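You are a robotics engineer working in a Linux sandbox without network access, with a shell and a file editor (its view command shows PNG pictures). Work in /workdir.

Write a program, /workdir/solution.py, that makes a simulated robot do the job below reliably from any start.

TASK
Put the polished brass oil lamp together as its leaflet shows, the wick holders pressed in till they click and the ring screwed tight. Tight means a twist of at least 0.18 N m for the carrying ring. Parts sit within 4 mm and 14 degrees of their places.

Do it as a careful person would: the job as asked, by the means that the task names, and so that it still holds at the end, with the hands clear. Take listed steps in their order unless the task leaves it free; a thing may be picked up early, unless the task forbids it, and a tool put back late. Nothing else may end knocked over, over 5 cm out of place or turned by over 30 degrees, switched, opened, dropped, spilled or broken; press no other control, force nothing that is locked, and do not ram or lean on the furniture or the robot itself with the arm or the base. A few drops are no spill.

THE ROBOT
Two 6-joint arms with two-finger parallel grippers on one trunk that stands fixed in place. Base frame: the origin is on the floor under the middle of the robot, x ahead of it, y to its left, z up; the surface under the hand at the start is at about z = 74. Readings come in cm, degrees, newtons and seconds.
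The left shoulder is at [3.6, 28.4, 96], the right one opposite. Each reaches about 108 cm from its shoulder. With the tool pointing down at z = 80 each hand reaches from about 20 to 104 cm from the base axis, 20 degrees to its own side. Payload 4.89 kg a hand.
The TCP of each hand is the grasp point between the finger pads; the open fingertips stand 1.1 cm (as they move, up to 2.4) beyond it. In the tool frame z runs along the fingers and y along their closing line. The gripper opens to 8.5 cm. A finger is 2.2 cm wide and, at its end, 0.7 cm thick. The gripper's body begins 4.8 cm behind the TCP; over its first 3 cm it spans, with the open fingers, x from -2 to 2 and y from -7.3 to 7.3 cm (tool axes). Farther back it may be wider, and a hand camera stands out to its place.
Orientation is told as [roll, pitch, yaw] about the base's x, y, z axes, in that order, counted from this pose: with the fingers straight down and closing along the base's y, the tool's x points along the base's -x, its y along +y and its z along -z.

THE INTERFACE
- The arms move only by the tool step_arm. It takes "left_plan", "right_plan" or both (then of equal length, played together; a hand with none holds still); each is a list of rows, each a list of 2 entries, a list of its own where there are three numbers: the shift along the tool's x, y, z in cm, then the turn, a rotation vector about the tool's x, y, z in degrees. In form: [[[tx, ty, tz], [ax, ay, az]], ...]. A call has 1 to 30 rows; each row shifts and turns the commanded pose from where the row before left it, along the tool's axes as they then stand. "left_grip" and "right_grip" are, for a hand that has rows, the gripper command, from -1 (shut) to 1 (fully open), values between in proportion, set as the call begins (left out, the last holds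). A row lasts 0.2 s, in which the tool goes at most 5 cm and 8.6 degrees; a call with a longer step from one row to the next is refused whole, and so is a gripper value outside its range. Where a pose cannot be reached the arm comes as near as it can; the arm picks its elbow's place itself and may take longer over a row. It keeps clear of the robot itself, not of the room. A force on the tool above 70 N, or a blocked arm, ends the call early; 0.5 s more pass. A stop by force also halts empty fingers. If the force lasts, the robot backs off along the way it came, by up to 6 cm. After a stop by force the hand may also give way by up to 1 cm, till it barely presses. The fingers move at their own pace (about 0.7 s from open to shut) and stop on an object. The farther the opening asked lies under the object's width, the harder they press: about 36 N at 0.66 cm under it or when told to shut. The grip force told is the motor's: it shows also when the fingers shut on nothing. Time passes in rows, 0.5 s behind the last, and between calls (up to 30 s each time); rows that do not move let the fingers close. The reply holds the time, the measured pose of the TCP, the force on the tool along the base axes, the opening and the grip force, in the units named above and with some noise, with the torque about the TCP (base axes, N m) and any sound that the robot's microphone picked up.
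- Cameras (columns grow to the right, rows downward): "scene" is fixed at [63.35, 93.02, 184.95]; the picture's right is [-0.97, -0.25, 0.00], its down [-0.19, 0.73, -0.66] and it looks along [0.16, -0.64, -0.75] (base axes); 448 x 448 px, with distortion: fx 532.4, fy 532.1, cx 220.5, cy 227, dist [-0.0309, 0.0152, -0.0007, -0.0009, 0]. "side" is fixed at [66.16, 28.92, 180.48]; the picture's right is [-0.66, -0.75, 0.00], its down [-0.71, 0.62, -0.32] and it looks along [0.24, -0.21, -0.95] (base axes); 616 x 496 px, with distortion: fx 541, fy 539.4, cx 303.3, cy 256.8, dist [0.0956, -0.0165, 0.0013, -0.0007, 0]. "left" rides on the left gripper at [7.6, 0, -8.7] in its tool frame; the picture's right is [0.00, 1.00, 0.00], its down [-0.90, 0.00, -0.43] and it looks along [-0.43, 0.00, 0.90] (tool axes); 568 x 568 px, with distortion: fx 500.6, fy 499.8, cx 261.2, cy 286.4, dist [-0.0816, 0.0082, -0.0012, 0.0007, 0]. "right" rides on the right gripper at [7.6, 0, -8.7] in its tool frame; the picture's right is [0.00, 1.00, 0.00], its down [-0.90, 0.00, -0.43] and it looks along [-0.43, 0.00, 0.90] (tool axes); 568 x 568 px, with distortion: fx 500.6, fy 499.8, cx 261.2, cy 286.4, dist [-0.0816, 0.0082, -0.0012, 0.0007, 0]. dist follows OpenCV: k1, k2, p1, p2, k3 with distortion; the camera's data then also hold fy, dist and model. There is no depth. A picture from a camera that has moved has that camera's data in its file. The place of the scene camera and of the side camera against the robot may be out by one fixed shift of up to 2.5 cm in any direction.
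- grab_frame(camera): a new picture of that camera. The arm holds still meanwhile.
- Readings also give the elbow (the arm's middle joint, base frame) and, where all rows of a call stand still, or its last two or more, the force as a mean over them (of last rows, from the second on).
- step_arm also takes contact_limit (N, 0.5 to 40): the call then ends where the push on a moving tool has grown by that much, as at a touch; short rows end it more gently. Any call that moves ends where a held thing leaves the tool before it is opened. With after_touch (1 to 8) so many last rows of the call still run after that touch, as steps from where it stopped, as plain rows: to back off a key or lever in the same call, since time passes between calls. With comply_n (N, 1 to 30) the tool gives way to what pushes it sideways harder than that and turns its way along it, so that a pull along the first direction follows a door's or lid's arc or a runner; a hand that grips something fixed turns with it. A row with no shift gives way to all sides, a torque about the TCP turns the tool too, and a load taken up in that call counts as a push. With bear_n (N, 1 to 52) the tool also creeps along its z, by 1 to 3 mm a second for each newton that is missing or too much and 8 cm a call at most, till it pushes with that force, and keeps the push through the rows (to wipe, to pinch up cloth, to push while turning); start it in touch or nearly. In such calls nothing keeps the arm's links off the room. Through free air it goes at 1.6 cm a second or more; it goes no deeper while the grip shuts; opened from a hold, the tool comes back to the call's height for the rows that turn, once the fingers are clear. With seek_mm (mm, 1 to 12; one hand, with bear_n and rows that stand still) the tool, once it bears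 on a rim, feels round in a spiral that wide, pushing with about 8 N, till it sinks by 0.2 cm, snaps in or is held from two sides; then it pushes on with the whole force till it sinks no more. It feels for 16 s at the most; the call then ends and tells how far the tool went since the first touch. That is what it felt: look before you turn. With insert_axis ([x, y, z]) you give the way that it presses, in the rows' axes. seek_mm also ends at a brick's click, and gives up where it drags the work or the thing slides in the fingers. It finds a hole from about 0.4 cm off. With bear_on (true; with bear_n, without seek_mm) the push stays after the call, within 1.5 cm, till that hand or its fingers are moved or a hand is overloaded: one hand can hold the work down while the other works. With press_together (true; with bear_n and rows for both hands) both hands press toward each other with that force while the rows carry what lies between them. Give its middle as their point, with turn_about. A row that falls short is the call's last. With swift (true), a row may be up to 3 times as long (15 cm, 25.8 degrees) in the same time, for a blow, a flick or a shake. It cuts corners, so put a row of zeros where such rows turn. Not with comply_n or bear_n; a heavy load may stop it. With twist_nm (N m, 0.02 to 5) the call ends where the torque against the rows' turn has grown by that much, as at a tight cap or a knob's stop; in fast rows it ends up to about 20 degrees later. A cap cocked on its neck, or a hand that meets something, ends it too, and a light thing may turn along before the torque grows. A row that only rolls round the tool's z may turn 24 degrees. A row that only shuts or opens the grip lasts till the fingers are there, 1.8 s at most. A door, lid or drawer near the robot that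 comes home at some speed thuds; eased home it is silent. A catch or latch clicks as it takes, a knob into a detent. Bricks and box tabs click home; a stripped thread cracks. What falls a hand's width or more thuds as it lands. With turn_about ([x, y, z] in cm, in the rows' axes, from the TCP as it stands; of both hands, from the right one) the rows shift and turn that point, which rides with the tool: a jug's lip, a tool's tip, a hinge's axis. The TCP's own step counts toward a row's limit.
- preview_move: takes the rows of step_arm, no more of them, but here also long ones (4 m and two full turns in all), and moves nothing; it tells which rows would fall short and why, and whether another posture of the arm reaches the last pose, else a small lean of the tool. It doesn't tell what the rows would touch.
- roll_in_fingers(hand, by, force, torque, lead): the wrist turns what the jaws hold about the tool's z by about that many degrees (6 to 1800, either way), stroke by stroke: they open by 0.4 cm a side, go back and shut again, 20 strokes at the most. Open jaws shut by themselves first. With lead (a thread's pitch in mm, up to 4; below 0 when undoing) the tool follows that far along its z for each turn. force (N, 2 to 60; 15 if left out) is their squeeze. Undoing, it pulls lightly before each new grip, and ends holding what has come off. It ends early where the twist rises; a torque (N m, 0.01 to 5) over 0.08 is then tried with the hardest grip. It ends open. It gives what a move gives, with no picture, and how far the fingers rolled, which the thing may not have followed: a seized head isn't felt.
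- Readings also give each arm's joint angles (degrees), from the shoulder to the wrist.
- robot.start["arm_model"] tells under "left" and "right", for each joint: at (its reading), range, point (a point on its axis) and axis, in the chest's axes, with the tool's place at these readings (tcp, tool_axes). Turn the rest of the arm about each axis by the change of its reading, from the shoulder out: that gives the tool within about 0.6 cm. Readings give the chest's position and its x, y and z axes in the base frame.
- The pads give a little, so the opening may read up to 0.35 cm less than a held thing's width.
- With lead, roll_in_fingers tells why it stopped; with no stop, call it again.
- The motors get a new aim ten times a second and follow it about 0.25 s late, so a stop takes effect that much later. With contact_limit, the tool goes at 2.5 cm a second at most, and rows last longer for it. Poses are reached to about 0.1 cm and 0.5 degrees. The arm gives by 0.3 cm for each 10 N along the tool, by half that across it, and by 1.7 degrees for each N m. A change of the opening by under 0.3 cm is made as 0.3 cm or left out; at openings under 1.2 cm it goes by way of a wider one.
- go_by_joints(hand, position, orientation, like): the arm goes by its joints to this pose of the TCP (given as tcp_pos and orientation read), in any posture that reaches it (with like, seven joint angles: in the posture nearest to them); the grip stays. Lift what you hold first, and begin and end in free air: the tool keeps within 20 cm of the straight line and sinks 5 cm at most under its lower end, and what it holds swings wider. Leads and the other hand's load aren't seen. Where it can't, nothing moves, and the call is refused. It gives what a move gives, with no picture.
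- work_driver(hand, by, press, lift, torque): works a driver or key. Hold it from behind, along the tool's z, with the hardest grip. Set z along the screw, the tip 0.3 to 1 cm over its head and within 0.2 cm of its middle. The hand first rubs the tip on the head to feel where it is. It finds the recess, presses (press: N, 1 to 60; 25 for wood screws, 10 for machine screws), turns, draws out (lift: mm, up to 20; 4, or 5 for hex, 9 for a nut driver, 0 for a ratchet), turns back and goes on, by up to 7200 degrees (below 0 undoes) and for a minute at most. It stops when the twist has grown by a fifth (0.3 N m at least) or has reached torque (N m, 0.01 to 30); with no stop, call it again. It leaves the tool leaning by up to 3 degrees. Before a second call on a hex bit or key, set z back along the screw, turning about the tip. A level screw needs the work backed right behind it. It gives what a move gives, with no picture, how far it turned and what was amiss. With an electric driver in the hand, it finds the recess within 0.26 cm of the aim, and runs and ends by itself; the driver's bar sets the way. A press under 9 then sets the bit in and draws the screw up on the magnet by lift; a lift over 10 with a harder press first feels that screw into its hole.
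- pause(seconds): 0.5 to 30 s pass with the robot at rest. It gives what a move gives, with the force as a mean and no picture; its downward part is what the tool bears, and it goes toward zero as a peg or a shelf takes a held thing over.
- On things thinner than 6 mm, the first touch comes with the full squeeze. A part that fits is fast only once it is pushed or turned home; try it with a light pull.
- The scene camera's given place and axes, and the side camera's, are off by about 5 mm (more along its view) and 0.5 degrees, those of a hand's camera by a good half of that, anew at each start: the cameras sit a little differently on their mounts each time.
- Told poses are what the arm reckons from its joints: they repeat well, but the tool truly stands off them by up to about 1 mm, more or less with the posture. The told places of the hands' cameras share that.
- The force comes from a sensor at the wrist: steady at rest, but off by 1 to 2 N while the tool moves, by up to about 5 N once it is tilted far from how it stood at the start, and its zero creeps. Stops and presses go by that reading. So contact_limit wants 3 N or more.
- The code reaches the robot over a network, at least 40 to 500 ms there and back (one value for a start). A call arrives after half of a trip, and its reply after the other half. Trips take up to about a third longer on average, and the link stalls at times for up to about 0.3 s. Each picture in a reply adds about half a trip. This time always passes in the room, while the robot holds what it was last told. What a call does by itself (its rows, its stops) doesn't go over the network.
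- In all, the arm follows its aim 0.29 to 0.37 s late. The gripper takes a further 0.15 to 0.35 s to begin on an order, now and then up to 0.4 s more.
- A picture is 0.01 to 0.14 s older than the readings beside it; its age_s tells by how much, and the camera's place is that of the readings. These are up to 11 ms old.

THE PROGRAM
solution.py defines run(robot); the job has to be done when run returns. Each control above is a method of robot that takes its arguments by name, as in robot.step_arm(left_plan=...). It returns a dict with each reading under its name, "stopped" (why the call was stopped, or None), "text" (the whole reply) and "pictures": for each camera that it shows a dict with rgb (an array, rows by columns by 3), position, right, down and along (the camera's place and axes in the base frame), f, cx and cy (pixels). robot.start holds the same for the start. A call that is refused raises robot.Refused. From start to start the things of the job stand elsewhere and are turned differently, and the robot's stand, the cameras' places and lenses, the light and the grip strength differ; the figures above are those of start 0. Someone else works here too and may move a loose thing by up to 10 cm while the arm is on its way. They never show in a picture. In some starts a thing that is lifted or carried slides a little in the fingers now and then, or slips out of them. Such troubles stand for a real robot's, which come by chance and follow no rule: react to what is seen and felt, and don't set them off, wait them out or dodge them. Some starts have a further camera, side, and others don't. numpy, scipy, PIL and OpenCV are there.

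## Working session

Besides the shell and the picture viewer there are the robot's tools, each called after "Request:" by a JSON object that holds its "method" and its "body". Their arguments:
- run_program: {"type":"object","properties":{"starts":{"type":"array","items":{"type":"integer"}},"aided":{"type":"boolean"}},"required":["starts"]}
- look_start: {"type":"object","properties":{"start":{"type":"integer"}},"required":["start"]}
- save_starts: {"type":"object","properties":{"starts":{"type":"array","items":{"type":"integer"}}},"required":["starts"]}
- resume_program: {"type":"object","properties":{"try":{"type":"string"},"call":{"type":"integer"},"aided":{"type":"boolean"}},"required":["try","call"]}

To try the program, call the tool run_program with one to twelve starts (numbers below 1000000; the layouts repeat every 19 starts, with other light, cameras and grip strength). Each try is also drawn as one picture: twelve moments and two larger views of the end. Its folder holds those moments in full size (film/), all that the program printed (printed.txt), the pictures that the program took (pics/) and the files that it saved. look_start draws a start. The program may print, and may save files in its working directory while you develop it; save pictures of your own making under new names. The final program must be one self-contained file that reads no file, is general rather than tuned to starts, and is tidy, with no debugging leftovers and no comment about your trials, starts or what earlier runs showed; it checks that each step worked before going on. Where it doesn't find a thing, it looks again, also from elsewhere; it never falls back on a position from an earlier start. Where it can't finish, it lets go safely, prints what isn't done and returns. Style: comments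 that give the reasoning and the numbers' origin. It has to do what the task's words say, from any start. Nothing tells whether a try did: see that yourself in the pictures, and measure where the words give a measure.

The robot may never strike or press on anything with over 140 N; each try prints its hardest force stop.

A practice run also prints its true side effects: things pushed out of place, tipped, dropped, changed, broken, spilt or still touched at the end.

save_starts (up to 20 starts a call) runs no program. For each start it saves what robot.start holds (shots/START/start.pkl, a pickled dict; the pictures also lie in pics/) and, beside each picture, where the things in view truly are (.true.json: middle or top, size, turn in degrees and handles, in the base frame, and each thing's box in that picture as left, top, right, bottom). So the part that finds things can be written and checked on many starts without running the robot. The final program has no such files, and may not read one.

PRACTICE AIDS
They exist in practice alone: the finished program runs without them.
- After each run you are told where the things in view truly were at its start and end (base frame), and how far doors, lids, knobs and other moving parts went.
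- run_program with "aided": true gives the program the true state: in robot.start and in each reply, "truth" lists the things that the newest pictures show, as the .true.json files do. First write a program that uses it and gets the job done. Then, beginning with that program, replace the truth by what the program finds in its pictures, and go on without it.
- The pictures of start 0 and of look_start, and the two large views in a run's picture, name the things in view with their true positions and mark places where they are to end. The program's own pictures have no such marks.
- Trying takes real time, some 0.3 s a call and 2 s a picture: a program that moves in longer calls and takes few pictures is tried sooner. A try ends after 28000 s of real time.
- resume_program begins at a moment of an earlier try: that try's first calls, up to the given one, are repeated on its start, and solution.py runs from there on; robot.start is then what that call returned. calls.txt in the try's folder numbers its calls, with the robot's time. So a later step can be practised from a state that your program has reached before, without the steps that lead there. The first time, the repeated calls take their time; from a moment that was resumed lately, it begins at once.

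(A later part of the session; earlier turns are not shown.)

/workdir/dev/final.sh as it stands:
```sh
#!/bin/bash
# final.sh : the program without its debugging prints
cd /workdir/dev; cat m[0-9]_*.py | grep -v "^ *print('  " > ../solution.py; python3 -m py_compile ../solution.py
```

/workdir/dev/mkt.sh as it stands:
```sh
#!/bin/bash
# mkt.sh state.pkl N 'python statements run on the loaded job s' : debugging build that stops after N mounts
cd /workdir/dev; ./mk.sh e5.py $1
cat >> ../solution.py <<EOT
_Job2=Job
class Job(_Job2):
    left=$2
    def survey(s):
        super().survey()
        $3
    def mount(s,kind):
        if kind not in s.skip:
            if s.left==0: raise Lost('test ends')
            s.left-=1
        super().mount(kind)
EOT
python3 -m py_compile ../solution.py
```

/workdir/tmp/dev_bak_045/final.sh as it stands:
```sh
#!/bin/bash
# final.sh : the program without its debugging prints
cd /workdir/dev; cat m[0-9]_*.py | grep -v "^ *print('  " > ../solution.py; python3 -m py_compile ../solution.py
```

```bash
cd /workdir/dev; cat e5.py; ./mkt.sh ../runs/047_start261/state_174.pkl 1 'pass'; cat m1_mesh.py m3_vision.py
```

```text
_Job=Job
class Job(_Job):
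    def __init__(s,robot):
        super().__init__(robot); DBG.attach(s); s.skip=[]
    def survey(s):
        if STATE and s.arms.reply['time']>1: DBG.load(s,STATE); s.skip=[t.kind for t in s.lamp[1:]]
        else: super().survey(); DBG.save('survey')
    def make_ready(s):
        if not s.skip: super().make_ready()
    def mount(s,kind):
        if kind in s.skip: s.skip.remove(kind); return
        super().mount(kind); DBG.save(kind.name)
        if len(s.lamp)==13: print('all on, t =',s.arms.reply['time'])
    def carry(s,t,plan):
        print('  CARRY',t.kind.name,plan.hand,'grip',t.kind.grips.index(plan.grip),DBG.desc(t.T@inverse(plan.held)),'>',DBG.desc(plan.place.pose(plan.angle)@inverse(plan.held)),round(plan.cost,1),t.middle,plan.place.pose()[:3,3])
        return super().carry(t,plan)
# ------------------------------------------------------------------ meshes

NOTHING, BRASS, HOLE, COTTON, OIL, BLACK, WOOD = range(7)


class Mesh:
    """Triangles with a material each, from pieces (corners, triangles, material)."""

    def __init__(self, *pieces):
        first = np.cumsum([0] + [len(p[0]) for p in pieces])
        self.corners = np.vstack([p[0] for p in pieces])
        self.faces = np.vstack([np.asarray(p[1]) + n for p, n in zip(pieces, first)])
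        self.material = np.concatenate([np.full(len(p[1]), p[2]) for p in pieces])
        sides = {}
        for n, (a, b, c) in enumerate(self.faces.tolist()):
            for ends in ((a, b), (b, c), (c, a)):
                sides.setdefault((min(ends), max(ends)), []).append(n)
        self.edges = np.array(list(sides))
        self.edge_faces = np.array([(f[0], f[-1]) for f in sides.values()])
        low, high = self.corners.min(0), self.corners.max(0)
        self.middle = (low + high) / 2
        self.radius = norm(self.corners - self.middle).max()
        # Points over the surface, one to each 0.35 cm cell, and their materials.
        tri = self.corners[self.faces]
        area = norm(np.cross(tri[:, 1] - tri[:, 0], tri[:, 2] - tri[:, 0])) / 2
        face = np.repeat(np.arange(len(tri)), np.ceil(area * 40).astype(int))
        weights = np.random.default_rng(0).dirichlet((1, 1, 1), len(face))
        points = np.vstack([tri.reshape(-1, 3), np.einsum('nk,nkd->nd', weights, tri[face])])
        kept = np.unique(np.floor(points / 0.35) @ (1, 1e3, 1e6), return_index=True)[1]
        self.skin, self.skin_material = points[kept], np.r_[np.repeat(self.material, 3), self.material[face]][kept]


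def loft(rings, material, closed=False):
    """A skin over rings of equally many points (counter-clockwise, from the bottom up)."""
    rings = np.asarray(rings, float)
    m, n = rings.shape[:2]
    faces = []
    for i in range(m if closed else m - 1):
        for j in range(n):
            a, b = i * n + j, i * n + (j + 1) % n
            c, d = (i + 1) % m * n + (j + 1) % n, (i + 1) % m * n + j
            faces += [(a, b, c), (a, c, d)]
    corners = rings.reshape(-1, 3)
    if not closed:
        corners = np.vstack([corners, rings[0].mean(0), rings[-1].mean(0)])
        for j in range(n):
            faces += [(m * n, (j + 1) % n, j), (m * n + 1, (m - 1) * n + j, (m - 1) * n + (j + 1) % n)]
    return corners, faces, material


def circle(r, z, x=0.0, y=0.0, n=24):
    a = np.arange(n) * 2 * np.pi / n
    return np.c_[x + r * np.cos(a), y + r * np.sin(a), np.full(n, z)]


def rectangle(hx, hy, z, x=0.0, y=0.0):
    return np.array([(x + i * hx, y + j * hy, z) for i, j in ((1, 1), (-1, 1), (-1, -1), (1, -1))])


def lathe(profile, x=0.0, y=0.0, material=BRASS, n=24):
    return loft([circle(r, z, x, y, n) for r, z in profile], material)


def box(hx, hy, z0, z1, x=0.0, y=0.0, material=BRASS):
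    return loft([rectangle(hx, hy, z0, x, y), rectangle(hx, hy, z1, x, y)], material)


def patch(outline, material):
    """A one-sided flat spot, such as the dark mouth of a hole."""
    return np.asarray(outline), [(0, i, i + 1) for i in range(1, len(outline) - 1)], material


def placed(piece, T):
    return apply(T, piece[0]), piece[1], piece[2]


def bar(a, b, r):
    along = unit(np.subtract(b, a))
    side = unit(np.cross(along, Z if abs(along[2]) < 0.9 else X))
    return placed(lathe([(r, 0), (r, norm(np.subtract(b, a)))], n=12),
                  pose(a, np.c_[side, np.cross(along, side), along]))


def hoop(radius, r, z):
    """A torus in the x-z plane."""
    return loft([apply(pose((0, 0, z), turn(Y, a)) @ pose((radius, 0, 0)), circle(r, 0, n=10)[::-1])
                 for a in np.arange(0, 360, 18.0)], BRASS, closed=True)


# ------------------------------------------------------------------ pictures and outline fitting

class Thing:
    """A part and its pose: in the base frame, or in the tool's axes while a hand holds it.
    Without a kind it is the small correction of a camera's pose."""

    def __init__(self, kind=None, T=np.eye(4), place=None):
        self.kind, self.T, self.hand = kind, T, None
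        self.place = place                     # the rod, socket or slot that holds it, if any

    def at(self, tools):
        return tools[self.hand] @ self.T if self.hand else self.T

    @property
    def middle(self):
        return apply(self.T, self.kind.mesh.middle)


class Mount(Thing):
    """The errors of a hand's camera: T corrects its place, gains its brightness and colour cast."""

    gains = 1.0


class View:
    """One picture of a hand camera, with the hands' poses and openings at that moment."""

    def __init__(self, picture, hand, mount, tools, openings):
        self.f = vec(picture['f'], picture.get('fy', picture['f']))
        self.centre = vec(picture['cx'], picture['cy'])
        self.dist = np.array(picture.get('dist', np.zeros(5)), float)
        u, _, vt = np.linalg.svd(np.c_[picture['right'], picture['down'], picture['along']])
        self.told = pose(picture['position'], u @ vt)
        # The mount's error holds for all pictures of this camera, the arm's for this one only.
        self.hand, self.mount, self.error, self.tools = hand, mount, Thing(), tools
        self.grippers = [(gripper_mesh(round(openings[h], 1), h == hand), tools[h]) for h in HANDS]
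        self.size = vec(*picture['rgb'].shape[1::-1])
        self.colours = cv2.GaussianBlur(picture['rgb'].astype(np.float32), (0, 0), 0.7)
        self.develop()

    def develop(self):
        r, g, b = np.moveaxis(self.colours * np.float32(self.mount.gains), 2, 0)
        # The channels are linear in the colours, so a blurred edge keeps its place.
        self.yellow, self.light, self.gold = (r + g) / 2 - 1.2 * b, (r + 2 * g + b) / 4, 0.7 * g - 1.1 * b
        # Yellow over light reads about 0.8 on brass, 0.4 on wood, below 0 on the table and on paper.
        self.warm = self.yellow > 0.2 * self.light + 2

    @property
    def T(self):
        return self.told @ self.mount.T @ self.error.T

    def pixels(self, local):
        """Pixels of points given in the camera's own axes."""
        x, y = (local[..., :2] / np.maximum(local[..., 2:], 0.5)).T
        k1, k2, p1, p2, k3 = self.dist
        r2 = np.minimum(x * x + y * y, 2.0)
        k = 1 + r2 * (k1 + r2 * (k2 + r2 * k3))
        return np.array([x * k + 2 * p1 * x * y + p2 * (r2 + 2 * x * x),
                         y * k + p1 * (r2 + 2 * y * y) + 2 * p2 * x * y]).T * self.f + self.centre

    def project(self, points):
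        return self.pixels(apply(inverse(self.T), points))

    def rays(self, uv):
        """The rays (x, y, 1) through these pixels, in the camera's own axes."""
        flat = cv2.undistortPoints(((np.reshape(uv, (-1, 1, 2)) - self.centre) / self.f), np.eye(3), self.dist)[:, 0]
        return np.c_[flat, np.ones(len(flat))]

    def on_level(self, uv, z):
        """Where the rays through these pixels meet the level z."""
        rays = self.rays(uv) @ self.T[:3, :3].T
        return self.T[:3, 3] + rays * ((z - self.T[2, 3]) / np.minimum(rays[:, 2], -1e-3))[:, None]

    def inside(self, uv, border=2):
        return np.all((uv >= border) & (uv <= self.size - 1 - border), axis=-1)

    def stage(self, thing, others=()):
        """The thing as body 0, with whatever may hide it or lie behind it; None if it is out of view."""
        bodies = [(t.kind.mesh, t.at(self.tools)) for t in [thing] + [t for t in others if t is not thing]]
        bodies += self.grippers
        middles = apply(inverse(self.T), [apply(T, mesh.middle) for mesh, T in bodies])
        spread = np.degrees(np.arcsin(np.minimum(vec(*[mesh.radius for mesh, _ in bodies]) / norm(middles), 1)))
        if angle_between(middles[0], Z) > spread[0] + 40:
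            return None
        near = angle_between(middles, middles[0]) < spread + spread[0] + 2
        return Stage(self, [body for body, keep in zip(bodies, near) if keep])


def balance(views):
    """Sets a camera's gains from pictures whose middle thirds show mostly the table. The colour
    limits in this program hold where the table reads red 86, green 99, blue 79."""
    thirds = np.vstack([np.array_split(view.colours[::4, ::4], 3)[1].reshape(-1, 3) for view in views])
    views[0].mount.gains = vec(86, 99, 79) / np.maximum(np.median(thirds, 0), 1)
    for view in views:
        view.develop()


def sample(image, uv):
    return ndimage.map_coordinates(image, [uv[..., 1], uv[..., 0]], order=1, mode='nearest')


class Stage:
    """Meshes (mesh, pose) as one camera sees them: tells what lies in front along a ray."""

    def __init__(self, view, bodies):
        self.view, self.bodies = view, bodies
        self.local, self.front = [], []
        tris, material, owner = [], [], []
        for n, (mesh, T) in enumerate(bodies):
            local = apply(inverse(view.T) @ T, mesh.corners)
            tri = local[mesh.faces]
            front = np.einsum('ij,ij->i', np.cross(tri[:, 1] - tri[:, 0], tri[:, 2] - tri[:, 0]), tri[:, 0]) < 0
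            keep = front & (tri[:, :, 2].min(1) > 1.0)
            self.local.append(local)
            self.front.append(front)
            tris.append(tri[keep])
            material.append(mesh.material[keep])
            owner.append(np.full(keep.sum(), n))
        tris = np.concatenate(tris)
        self.flat, self.nearness = tris[:, :, :2] / tris[:, :, 2:], 1 / tris[:, :, 2]
        self.low, self.high = self.flat.min(1), self.flat.max(1)
        # A last entry stands for the empty background.
        self.material = np.append(np.concatenate(material), NOTHING)
        self.owner = np.append(np.concatenate(owner), -1)

    def hit(self, xy):
        """Material, body and depth of the nearest face along the rays (x, y, 1)."""
        face, depth = np.full(len(xy), -1), np.full(len(xy), np.inf)
        if len(xy):
            some = np.flatnonzero(np.all((self.high >= xy.min(0)) & (self.low <= xy.max(0)), 1))
            low, high, x, y = self.low[some], self.high[some], xy[:, :1], xy[:, 1:]
            ray, tri = np.nonzero((x >= low[:, 0]) & (x <= high[:, 0]) & (y >= low[:, 1]) & (y <= high[:, 1]))
            tri = some[tri]
            d = self.flat[tri] - xy[ray, None]
            a, b = np.roll(d, -1, 1), np.roll(d, -2, 1)
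            w = a[..., 1] * b[..., 0] - a[..., 0] * b[..., 1]
            inside = (w >= 0).all(1) & (w.sum(1) > 1e-14)
            ray, tri, w = ray[inside], tri[inside], w[inside]
            z = w.sum(1) / (w * self.nearness[tri]).sum(1)
            order = np.argsort(-z)
            face[ray[order]], depth[ray[order]] = tri[order], z[order]
        return self.material[face], self.owner[face], depth

    def outline(self, n, spacing=3.0):
        """Points (own axes) on body n where two materials meet in the picture, with the
        picture's normal there and the materials behind and ahead of it."""
        mesh, local, front, view = self.bodies[n][0], self.local[n], self.front[n], self.view
        f0, f1 = mesh.edge_faces.T
        ends = mesh.edges[(front[f0] != front[f1]) | ((f0 == f1) & front[f0])]
        ends = ends[local[ends, 2].min(1) > 1.0]
        flat = local[ends, :2] / local[ends, 2:]
        length = np.minimum(norm(flat[:, 1] - flat[:, 0]) * view.f[0], 2000)
        total = np.cumsum(length)
        marks = np.arange(spacing / 2, total[-1] if len(total) else 0, spacing)
        edge = np.searchsorted(total, marks)
        share = ((total[edge] - marks) / length[edge])[:, None]
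        a, b = ends[edge].T
        own = mesh.corners[a] * share + mesh.corners[b] * (1 - share)
        point = local[a] * share + local[b] * (1 - share)
        normal = unit(flat[edge, 1] - flat[edge, 0])[:, ::-1] * (1, -1)
        keep = view.inside(view.pixels(point), 4)
        own, point, normal = own[keep], point[keep], normal[keep]
        xy, step = point[:, :2] / point[:, 2:], normal * 1.2 / view.f[0]
        (m0, _, z0), (m1, _, z1) = self.hit(xy - step), self.hit(xy + step)
        # Seen if nothing lies well in front of it on either side.
        keep = (m0 != m1) & (np.minimum(z0, z1) > point[:, 2] - 1.0)
        owners = self.hit(np.vstack([xy - step, xy + step]))[1].reshape(2, -1)
        keep &= np.where(z0 < z1, owners[0], owners[1]) == n
        return own[keep], normal[keep], m0[keep], m1[keep]


# What each material reads, roughly, in the yellow, the light and the gold channel.
READINGS = vec((-10, 70, 10, -20, 0, -5, 45), (85, 85, 20, 170, 60, 30, 105), (-25, 35, 5, -65, -10, -10, -10))


def expected_edges(stage):
    """The points (own axes) of body 0's outline that should show well, with their normals in the
    picture, the channel that shows them best and the sign of its step along the normal."""
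    own, normal, m0, m1 = stage.outline(0)

    def beside(material):
        return (m0 == material) | (m1 == material)

    channel = np.select([beside(HOLE), beside(BRASS) & beside(WOOD), beside(BRASS) | beside(WOOD)], [1, 2, 0], 1)
    step = READINGS[channel, m1] - READINGS[channel, m0]
    return [a[np.abs(step) >= 40] for a in (own, normal, channel, np.sign(step))]


def match_edges(stage, reach):
    """Looks along the normals of body 0's outline, reach pixels each way, for the edges that
    belong there. Gives the points (own axes), the normals, the pixels found and which were found."""
    view = stage.view
    own, normal, channel, sign = expected_edges(stage)
    uv = view.project(apply(stage.bodies[0][1], own))
    offsets = np.arange(-reach - 1.5, reach + 1.6, 0.5)
    line = uv[:, None] + normal[:, None] * offsets[:, None]
    profile = np.choose(channel[:, None], [sample(image, line) for image in (view.yellow, view.light, view.gold)])
    rise, offsets = (profile[:, 4:] - profile[:, :-4]) * sign[:, None], offsets[2:-2]
    peak = np.zeros(rise.shape, bool)
    peak[:, 1:-1] = (rise[:, 1:-1] >= rise[:, :-2]) & (rise[:, 1:-1] > rise[:, 2:]) & (rise[:, 1:-1] > 8)
    # Highlights on the brass make strong inner edges, so nearness counts beside strength.
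    merit = peak * np.minimum(rise, 30) * np.exp(-0.5 * (offsets / (reach + 0.5)) ** 2)
    best, rows = np.clip(merit.argmax(1), 1, len(offsets) - 2), np.arange(len(uv))
    a, b, c = rise[rows, best - 1], rise[rows, best], rise[rows, best + 1]
    offset = offsets[best] + np.clip(0.25 * (a - c) / np.minimum(a - 2 * b + c, -1e-6), -0.5, 0.5)
    return own, normal, uv + normal * offset[:, None], merit.max(1) > 0


def support(views, thing, others):
    """The share of the thing's visible outline that lies on an edge, and how many points it has."""
    found = [np.zeros(0, bool)]
    for view in views:
        stage = view.stage(thing, others)
        if stage:
            # 0.07 cm is what the models may be off by.
            away = norm(apply(stage.bodies[0][1], thing.kind.mesh.middle) - view.T[:3, 3])
            found.append(match_edges(stage, max(1.5, round(0.14 * view.f[0] / away) / 2))[3])
    found = np.concatenate(found)
    return found.sum() / max(len(found), 1), len(found)


def find_turn(views, thing, others, headings):
    """Gives an upright thing that of these headings at which its outline lies closest to the pictures' edges."""
    def misfit(heading):
        thing.T = pose(thing.T[:3, 3], turn(Z, heading))
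        misses = [vec(2)]
        for stage in filter(None, (view.stage(thing, others) for view in views)):
            own, _, uv, found = match_edges(stage, 3)
            misses.append(np.where(found, np.minimum(norm(stage.view.project(apply(thing.T, own)) - uv), 2), 2))
        return np.concatenate(misses).mean()

    thing.T = pose(thing.T[:3, 3], turn(Z, min(headings, key=misfit)))


class Play:
    """How far some things may be off together: spreads along (cm) and about (degrees) a frame's axes."""

    def __init__(self, things, frame, shift, swing):
        # The frame is squared up, or its rounding errors would multiply from fit to fit.
        self.things, self.frame, self.used = things, pose(frame[:3, 3], turn(rotvec(frame[:3, :3]))), np.zeros(6)
        self.spread = np.r_[np.broadcast_to(shift, 3), np.radians(np.broadcast_to(swing, 3))]

    def slopes(self, frame, points, gradient):
        gradient = gradient @ frame[:3, :3]
        return np.c_[gradient, np.cross(apply(inverse(frame), points), gradient)] * self.spread

    def frame_in(self, view):
        hand = self.things[0].hand
        return view.tools[hand] @ self.frame if hand else self.frame

    def move(self, by):
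        self.used += by
        by = by * self.spread
        moved = self.frame @ pose(by[:3], turn(np.degrees(by[3:])))
        for thing in self.things:
            thing.T = moved @ inverse(self.frame) @ thing.T
        self.frame = moved


def sliding(things, shift, swing):
    """The play of things that stay on their level and keep their lean."""
    return Play(things, pose(things[0].middle), (shift, shift, 0), (0, 0, swing))


def wobble(view, shift=0.05):
    """The play of one picture's camera: the arm truly stands up to 0.1 cm off its told pose."""
    return Play([view.error], np.eye(4), shift, shift / 2)


def fit(views, others, plays, reaches):
    """Moves things and cameras within their plays until the outlines lie on the pictures' edges.
    Each round looks so many pixels far for the edges."""
    things = list(dict.fromkeys(t for play in plays for t in play.things if t.kind))
    for reach in reaches:
        slopes, misses = [np.zeros((0, 6 * len(plays)))], [np.zeros(0)]
        for view in views:
            for thing in things:
                stage = view.stage(thing, others)
                if not stage:
                    continue
                own, normal, uv, found = match_edges(stage, reach)
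                if found.sum() < max(6, 0.3 * len(found)):
                    continue
                own, normal, uv = own[found], normal[found], uv[found]
                points = apply(stage.bodies[0][1], own)
                local = apply(inverse(view.T), points)
                gradient = np.c_[normal, -(normal * local[:, :2]).sum(1) / local[:, 2]] * view.f[0] / local[:, 2:]
                gradient = gradient @ view.T[:3, :3].T
                rows = np.zeros((len(own), len(plays), 6))
                for n, play in enumerate(plays):
                    if thing in play.things:
                        rows[:, n] = play.slopes(play.frame_in(view), points, gradient)
                    elif view.mount in play.things or view.error in play.things:
                        rows[:, n] = -play.slopes(view.T, points, gradient)
                slopes.append(rows.reshape(len(own), -1))
                misses.append(((view.pixels(local) - uv) * normal).sum(1))
        slopes, misses = np.vstack(slopes), np.concatenate(misses)
        used = np.concatenate([play.used for play in plays])
        step = np.zeros(len(used))
        for _ in range(6):
            # Stray edges count little. Neighbouring points err alike, hence the low weight of each.
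            weight = 0.2 / (1 + ((misses + slopes @ step) / (reach / 3)) ** 2)
            step = np.linalg.solve(slopes.T @ (slopes * weight[:, None]) + np.eye(len(used)),
                                   -slopes.T @ (weight * misses) - used)
        for play, by in zip(plays, step.reshape(-1, 6)):
            play.move(by)


def sweep(views, others, play, count=21):
    """Moves the things to where, on a grid over their whole play, their outline meets the most
    edges. It finds what lies too far off for a fit. Tells by how much that place is better."""
    axes = [np.linspace(-1, 1, count) if spread else [0] for spread in play.spread]
    grid = np.stack(np.meshgrid(*axes), -1).reshape(-1, 6)
    moves = grid * play.spread
    turns = Rotation.from_rotvec(moves[:, 3:]).as_matrix().transpose(0, 2, 1).astype(np.float32)
    score, total = np.zeros(len(grid)), 1
    for view in views:
        images, frame = np.array([view.yellow, view.light, view.gold]), play.frame_in(view)
        for stage in filter(None, (view.stage(thing, others) for thing in play.things)):
            edges = expected_edges(stage)
            own, normal, channel, sign = (a[::1 + len(a) * len(play.things) // 150] for a in edges)
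            moved = apply(inverse(frame) @ stage.bodies[0][1], own) @ turns + moves[:, None, :3]
            uv = view.project(apply(frame, moved))
            ends = [np.clip(uv + side * normal, 0, view.size - 1).round().astype(int) for side in (-2.5, 2.5)]
            behind, ahead = (images[channel, end[..., 1], end[..., 0]] for end in ends)
            score += np.clip((ahead - behind) * sign / 30, -0.3, 1).sum(1)
            total += len(own)
    score = score / total - 0.02 * norm(grid)
    play.move(grid[score.argmax()])
    return score.max() - score[len(grid) // 2]
```

Request:
{"method": "resume_program", "body": {"try": "047_start261", "call": 174, "aided": true}}

```text
start 261: the program ran to its end; ended at 657 s after 126 calls; force stops 0; side effects: none; picture: runs/048_start261/film.png
truly, at the start (base frame, cm): baluster middle [68.1, 36.8, 76.3], turned -157.0 degrees; drip pan middle [95.2, 23.7, 74.9], turned -155.0 degrees; shade bracket middle [110.1, 38.8, 74.7], turned -168.0 degrees; oil font middle [91.1, -16.0, 75.8], turned 150.0 degrees; font lid middle [76.1, 35.6, 76.1], turned 119.0 degrees; lamp shade middle [90.0, -29.2, 78.6], turned -90.0 degrees; lamp shade middle [90.0, -34.8, 78.6], turned -90.0 degrees; wick holder middle [75.2, -2.5, 74.7], turned -77.0 degrees; wick holder middle [96.0, -28.1, 74.7], turned -140.0 degrees; wick holder middle [79.2, -19.5, 74.7], turned 176.0 degrees; wick holder middle [108.9, -35.2, 74.7], turned -146.0 degrees; carrying ring middle [71.3, 5.8, 74.9], turned 52.0 degrees; lamp foot middle [86.0, 5.0, 83.5], turned -90.0 degrees
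truly, at the end (base frame, cm): baluster middle [86.1, 5.0, 78.9], turned -175.0 degrees; drip pan middle [86.0, 5.0, 82.1], turned -167.0 degrees; shade bracket middle [86.0, 5.0, 83.7], turned 88.0 degrees; oil font middle [86.0, 5.0, 86.2], turned 178.0 degrees; font lid middle [86.0, 5.0, 90.1], turned 103.0 degrees; lamp shade middle [90.0, -29.2, 78.6], turned -90.0 degrees; lamp shade middle [90.0, -34.8, 78.6], turned -90.0 degrees; wick holder middle [75.2, -2.5, 74.7], turned -77.0 degrees; wick holder middle [96.0, -28.1, 74.7], turned -140.0 degrees; wick holder middle [79.2, -19.5, 74.7], turned 176.0 degrees; wick holder middle [108.9, -35.2, 74.7], turned -146.0 degrees; carrying ring middle [86.0, 5.0, 94.9], turned 49.0 degrees
298 Stopped: test ends. Not done: wick holder, wick holder, wick holder, wick holder, lamp shade, lamp shade.
```

```bash
cd /workdir/dev; cat m5_find.py; ./final.sh; python3 lint.py; awk 'length>120' ../solution.py; wc ../solution.py; grep -n "print(" ../solution.py; grep -n -i "truth\|start0\|DBG\|open(\|pickle\|trial\|earlier run\|measured" ../solution.py; cp -r /workdir/dev /workdir/tmp/dev_bak_048
```

```text
# ------------------------------------------------------------------ finding things

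def hidden_by(view, things):
    """The pixels that these things and the grippers cover, with a rim for their errors."""
    stage = Stage(view, [(t.kind.mesh, t.at(view.tools)) for t in things] + view.grippers)
    corners = view.pixels(np.c_[stage.flat.reshape(-1, 2), np.ones(3 * len(stage.flat))])
    cover = np.zeros(view.warm.shape, np.uint8)
    for triangle in np.clip(corners, -3000, 3000).round().astype(np.int32).reshape(-1, 3, 2):
        cv2.fillConvexPoly(cover, triangle, 1)
    return cv2.dilate(cover, np.ones((11, 11), np.uint8)) > 0


class Blob:
    """A warm patch of a picture that no known thing explains."""

    def __init__(self, view, mask, free, table):
        self.view, self.mask, self.free = view, mask, free
        uv = np.c_[columns, rows]
        self.middle = uv.mean(0)
        self.place = view.on_level(self.middle, table + 1)[0]
        rim = (cv2.dilate(mask.astype(np.uint8), np.ones((9, 9), np.uint8)) > 0) & ~mask
        self.whole = free[rim].mean()
        # Drawings on the leaflet are framed in white, floor tiles by other tiles.
        self.on_table = np.mean(((view.light < 1.45 * np.median(view.light)) & ~view.warm)[rim]) > 0.7
        self.brass = np.median(view.yellow[mask] / view.light[mask]) > 0.42
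        steps = np.linspace(-1, 1, 40) * (1.25 * np.abs(uv - self.middle).max() + 4)
        self.grid = self.middle + np.stack(np.meshgrid(steps, steps), -1).reshape(-1, 2)
        self.rays = view.rays(self.grid)[:, :2]

    def read(self, image, shift=0):
        uv = np.round(self.grid + shift).astype(int)
        inside = self.view.inside(uv, 0)
        return image[uv[:, 1] * inside, uv[:, 0] * inside] & inside

    def overlap(self, kind, T, slide=True):
        """How well the kind's silhouette covers the blob (1 at best), slid onto it; and the slid pose."""
        material = Stage(self.view, [(kind.mesh, T)]).hit(self.rays)[0]
        cover = (material != NOTHING) & (material != COTTON)
        seen = cover & self.read(self.free)
        if not seen.any():
            return 0.0, T
        shift = slide * (self.middle - self.grid[seen].mean(0))
        mask, free = self.read(self.mask, shift), self.read(self.free, shift)
        score = (cover & mask).sum() / max((cover & free | mask).sum(), 1) * min(1, 0.3 + free[cover].mean())
        if (material == COTTON).any():
            white = sample(self.view.light, self.grid + shift) > 1.2 * np.median(self.view.light[::8, ::8])
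            score *= 0.8 + 0.2 * (white & ~mask)[material == COTTON].mean()
        a, b = self.view.on_level([self.middle - shift, self.middle], T[2, 3] + 1)
        return score, shifted(T, b - a)

    def guesses(self, kind, table):
        """The best pose, with its overlap, for each way in which the kind can rest."""
        for rest in kind.rests:
            upright = abs(rest[2, 2]) > 0.999
            x, y, _ = self.view.on_level(self.middle, table + min(apply(rest, kind.mesh.middle)[2], 2))[0]
            tried = []
            for heading in np.arange(0, max(kind.spin, 1) if upright else 360, min(20, 45 / kind.mesh.radius)):
                tried.append(self.overlap(kind, pose((x, y, table), turn(Z, heading)) @ rest))
            yield self.overlap(kind, max(tried, key=lambda pair: pair[0])[1])


def blobs_of(view, things, table):
    free = ~hidden_by(view, things)
    free[:3], free[-3:], free[:, :3], free[:, -3:] = False, False, False, False
    count, labels, stats, _ = cv2.connectedComponentsWithStats((view.warm & free).astype(np.uint8))
    blobs = [Blob(view, labels == n, free, table) for n in range(1, count) if stats[n, cv2.CC_STAT_AREA] >= 80]
    return [blob for blob in blobs if blob.on_table and blob.whole > 0.7 and norm(blob.place - view.T[:3, 3]) < 70]


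def looks_warm(view, thing, others):
    """The share of the thing's visible brass or wood that is warm in the picture, and the count of samples."""
    stage = view.stage(thing, others)
    if not stage:
        return 0.0, 0
    local = apply(inverse(view.T) @ stage.bodies[0][1], thing.kind.mesh.skin[::1 + len(thing.kind.mesh.skin) // 200])
    local = local[view.inside(view.pixels(local)) & (local[:, 2] > 1)]
    material, owner, _ = stage.hit(local[:, :2] / local[:, 2:])
    uv = view.pixels(local[(owner == 0) & np.isin(material, (BRASS, WOOD))])
    near_warm = cv2.dilate(view.warm.astype(np.uint8), np.ones((9, 9), np.uint8))
    return sample(near_warm, uv).sum() / max(len(uv), 1), len(uv)


def identify(blob, kinds, views, things, table):
    """The thing of one of these kinds that explains the blob and suits the other views, or None."""
    view = blob.view
    area = blob.mask.sum() * (norm(blob.place - view.T[:3, 3]) / view.f[0]) ** 2
    guesses = [(score, Thing(kind, T)) for kind in kinds if 0.02 < area / len(kind.mesh.skin) < 0.14
               and (blob.brass or kind in (BLOCK, FULL_RACK)) for score, T in blob.guesses(kind, table)]
    best = (0.68, None)
    for score, thing in sorted(guesses, key=lambda pair: -pair[0])[:3]:
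        if score > 0.45:
            fit([view], things, [sliding([thing], 1, 10)], (8, 5, 3, 2))
            share = support([view], thing, things)[0]
            best = max(best, ((blob.overlap(thing.kind, thing.T, False)[0] + share) / 2, thing), key=lambda p: p[0])
    if best[1]:
        shares = [share for share, count in (looks_warm(v, best[1], things) for v in views) if count >= 15]
        if shares and np.median(shares) > 0.6:
            return best[1]
    return None


def detect(views, things, wanted, table):
    """Finds as many as it can of the wanted kinds (a list, with repeats) among the unexplained blobs."""
    found, wanted = [], list(wanted)
    # Blobs that lie whole in a picture are the surest; cut ones are tried after them.
    for least in (0.97, 0.7):
        for view in views:
            for blob in sorted(blobs_of(view, things + found, table), key=lambda b: -b.mask.sum()) if wanted else ():
                if blob.whole >= least and not any(norm(t.middle - blob.place) < 1.5 for t in found):
                    thing = identify(blob, dict.fromkeys(wanted), views, things + found, table)
                    if thing:
                        found.append(thing)
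                        wanted.remove(thing.kind)
    return found


class Clue:
    """The brass and the cotton in one picture that the known things don't explain."""

    def __init__(self, view, things):
        usual = np.median(view.light)
        # Gold over light reads 0.2 to 0.4 on brass and under 0.12 on wood; cotton is 1.5 times as light as the table.
        brass = ndimage.binary_dilation((view.gold > 0.17 * view.light) & (view.light > 0.3 * usual))
        white = ndimage.binary_dilation(~view.warm & (view.light > 1.3 * usual))
        self.view, self.new = view, brass & ~hidden_by(view, [t for t in things if t.kind not in (BLOCK, RACK)])
        # A point of a sought part gains on its own colour, and loses the farther it lies from all that could hide it.
        off = np.minimum(ndimage.distance_transform_edt(~(brass | white | hidden_by(view, []))) / 14, 1)
        self.merits = np.pad([0.3 * self.new - off, 0.3 * white - off], ((0, 0), (1, 1), (1, 1)))

    def patches(self, least):
        """The middles of those patches of new brass that have so many pixels."""
        _, _, stats, middles = cv2.connectedComponentsWithStats(self.new.astype(np.uint8))
        return middles[1:][stats[1:, cv2.CC_STAT_AREA] >= least]

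    def merit(self, points, cotton=False):
        uv = np.clip(self.view.project(points).round() + 1, 0, self.view.size + 1).astype(int)
        return self.merits[np.asarray(cotton, int), uv[..., 1], uv[..., 0]]


def hunt(clues, things, middle, shift, swing):
    """Moves of the things about the middle (base frame), the best first, that put their skins on the clues
    of all pictures. The best of many random guesses each climb by ever smaller random steps."""
    rng = np.random.default_rng(0)
    material = np.concatenate([t.kind.mesh.skin_material for t in things])
    points = np.vstack([apply(t.T, t.kind.mesh.skin) for t in things]) - middle
    # Each point that is taken lies farthest from those before it, so tips and rims are among them.
    some, gaps = [], np.where(np.isin(material, (BRASS, COTTON)), 1e3 + norm(points), 0)
    for _ in range(80):
        some.append(gaps.argmax())
        gaps = np.minimum(gaps, norm(points - points[some[-1]]))
    spread = np.r_[np.broadcast_to(shift, 3), np.broadcast_to(swing, 3)]

    def merit(moves):
        turns = Rotation.from_rotvec(moves[:, 3:], degrees=True).as_matrix().transpose(0, 2, 1)
        moved = middle + moves[:, None, :3] + points[some] @ turns
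        cotton = material[some] == COTTON
        return sum(clue.merit(moved, cotton) @ (1 + 3 * cotton) for clue in clues)

    moves = rng.uniform(-1, 1, (6000, 6)) * spread
    moves = moves[np.argsort(-merit(moves))[:30]]
    for scale in np.geomspace(1, 0.05, 24):
        steps = rng.normal(size=(30, 20, 6)) * scale * np.minimum(spread, (0.6, 0.6, 0.6, 25, 25, 25))
        tries = moves[:, None] + steps * (np.arange(20) > 0)[:, None]
        moves = tries[np.arange(30), merit(tries.reshape(-1, 6)).reshape(30, 20).argmax(1)]
    return [pose(middle + move[:3], turn(move[3:])) @ pose(-middle) for move in moves[np.argsort(-merit(moves))]]


def poses_near(seed, kind, clues):
    """For each way in which the kind rests, the three best poses near the seed whose axes differ."""
    for rest in kind.rests:
        guess, axes = Thing(kind, shifted(rest, seed - apply(rest, kind.mesh.middle))), []
        for move in hunt(clues, [guess], seed, min(0.6 * kind.mesh.radius, 2.5), (50, 50, 180)):
            T = move @ guess.T
            if len(axes) < 3 and all(angle_between(T[:3, 2], axis) > 15 for axis in axes):
                axes.append(T[:3, 2])
                yield T


def detect_anyhow(views, things, kind, table, leaflet):
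    """A part of this kind in any pose, such as on the block or leaning on something, where the last
    picture and another show unexplained brass; or None."""
    clues = [Clue(view, things) for view in views]
    best = (0.72, None)
    for middle in clues[-1].patches(80):
        ray = np.array([views[-1].on_level(middle, z)[0] for z in np.arange(table + 0.3, table + 22, 0.2)])
        merit = ndimage.uniform_filter1d(sum(clue.merit(ray) for clue in clues[:-1]), 3)
        seed = ray[merit > merit.max() - 0.05].mean(0)
        if merit.max() < 0.1 or (norm(leaflet - seed) < 2).any():
            continue
        for T in poses_near(seed, kind, clues):
            thing = Thing(kind, T)
            for reaches in ((7, 5, 4), (5, 3, 2, 2)):
                fit(views, things, [Play([thing], pose(thing.middle), 0.3, 15)], reaches)
            shares = [share for share, count in (support([view], thing, things) for view in views) if count >= 20]
            if len(shares) > 1 and apply(thing.T, kind.mesh.corners)[:, 2].min() > table - 0.3:
                # From above, a standing part looks much the same upside down, which is the less likely.
                best = max(best, (np.mean(shares) + 0.02 * thing.T[2, 2], thing), key=lambda pair: pair[0])
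    thing = best[1]
    if thing and not kind.spin:
        # As in its resting poses, a round part's own x is level.
        thing.T = thing.T @ pose(R=turn(Z, heading_of(thing.T[2, :3]) - 90))
    return thing


def find_leaflet(views, table):
    """Points over the leaflet, which leans back from a straight edge on the table (none if unseen).
    Cast onto the table, its paper lies behind that edge from wherever it is seen."""
    width, height, slope = 42, 27, 60                  # measured from pictures
    cast = [np.zeros((0, 2))]
    for view in views:
        paper = (view.light > 1.5 * np.median(view.light)) & ~view.warm & ~hidden_by(view, [])
        _, labels, stats, _ = cv2.connectedComponentsWithStats(paper.astype(np.uint8))
        rows, columns = np.nonzero(np.isin(labels, 1 + np.flatnonzero(stats[1:, cv2.CC_STAT_AREA] > 2000))[::3, ::3])
        if len(rows):
            points = view.on_level(3.0 * np.c_[columns, rows], table)
            cast.append(points[norm(points - view.T[:3, 3]) < 70, :2])
    cast = np.vstack(cast)
    if len(cast) < 200:
        return np.zeros((0, 3))

    def edge(heading):
        points = cast @ turn(Z, heading)[:2, :2]
        front = np.partition(points[:, 0], 20)[20]
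        return points[points[:, 0] < front + 0.8], front, heading

    points, front, heading = max((edge(heading) for heading in range(-70, 71)), key=lambda e: len(e[0]))
    # An end that wasn't seen may lie on either side.
    low, high = points[:, 1].min(), points[:, 1].max()
    along = np.linspace(min(low, high - width) - 0.2, max(high, low + width) + 0.2, 60)
    along, up = (grid.ravel() for grid in np.meshgrid(along, np.arange(0, height, 0.8)))
    return np.c_[front - 0.4 + up / np.tan(np.radians(slope)), along, table + up] @ turn(Z, heading).T


unused def run
  2337  15787 120915 ../solution.py
1905:                print(f'{kind.name}: {trouble}')
1957:            print(f'{thing.kind.name}: {trouble}')
1968:        print(f'{thing.kind.name}: it is not seen in its place')
1981:                print(f'{part.kind.name}: it has left its place')
1997:            print(f'{thing.kind.name}: {trouble}')
2332:        print(f'Stopped: {trouble}. Not done: {", ".join(kind.name for kind in steps) or "the last look-over"}.')
2337:            print(f'The {hand} hand is not parked: {trouble}')
177:# Sizes were measured from close pictures. Each part's own z runs up its axis as it sits on
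1005:    width, height, slope = 42, 27, 60                  # measured from pictures
1137:        The outstretched arm was measured to give 0.045 cm a newton upward and 0.02 sideways."""
```

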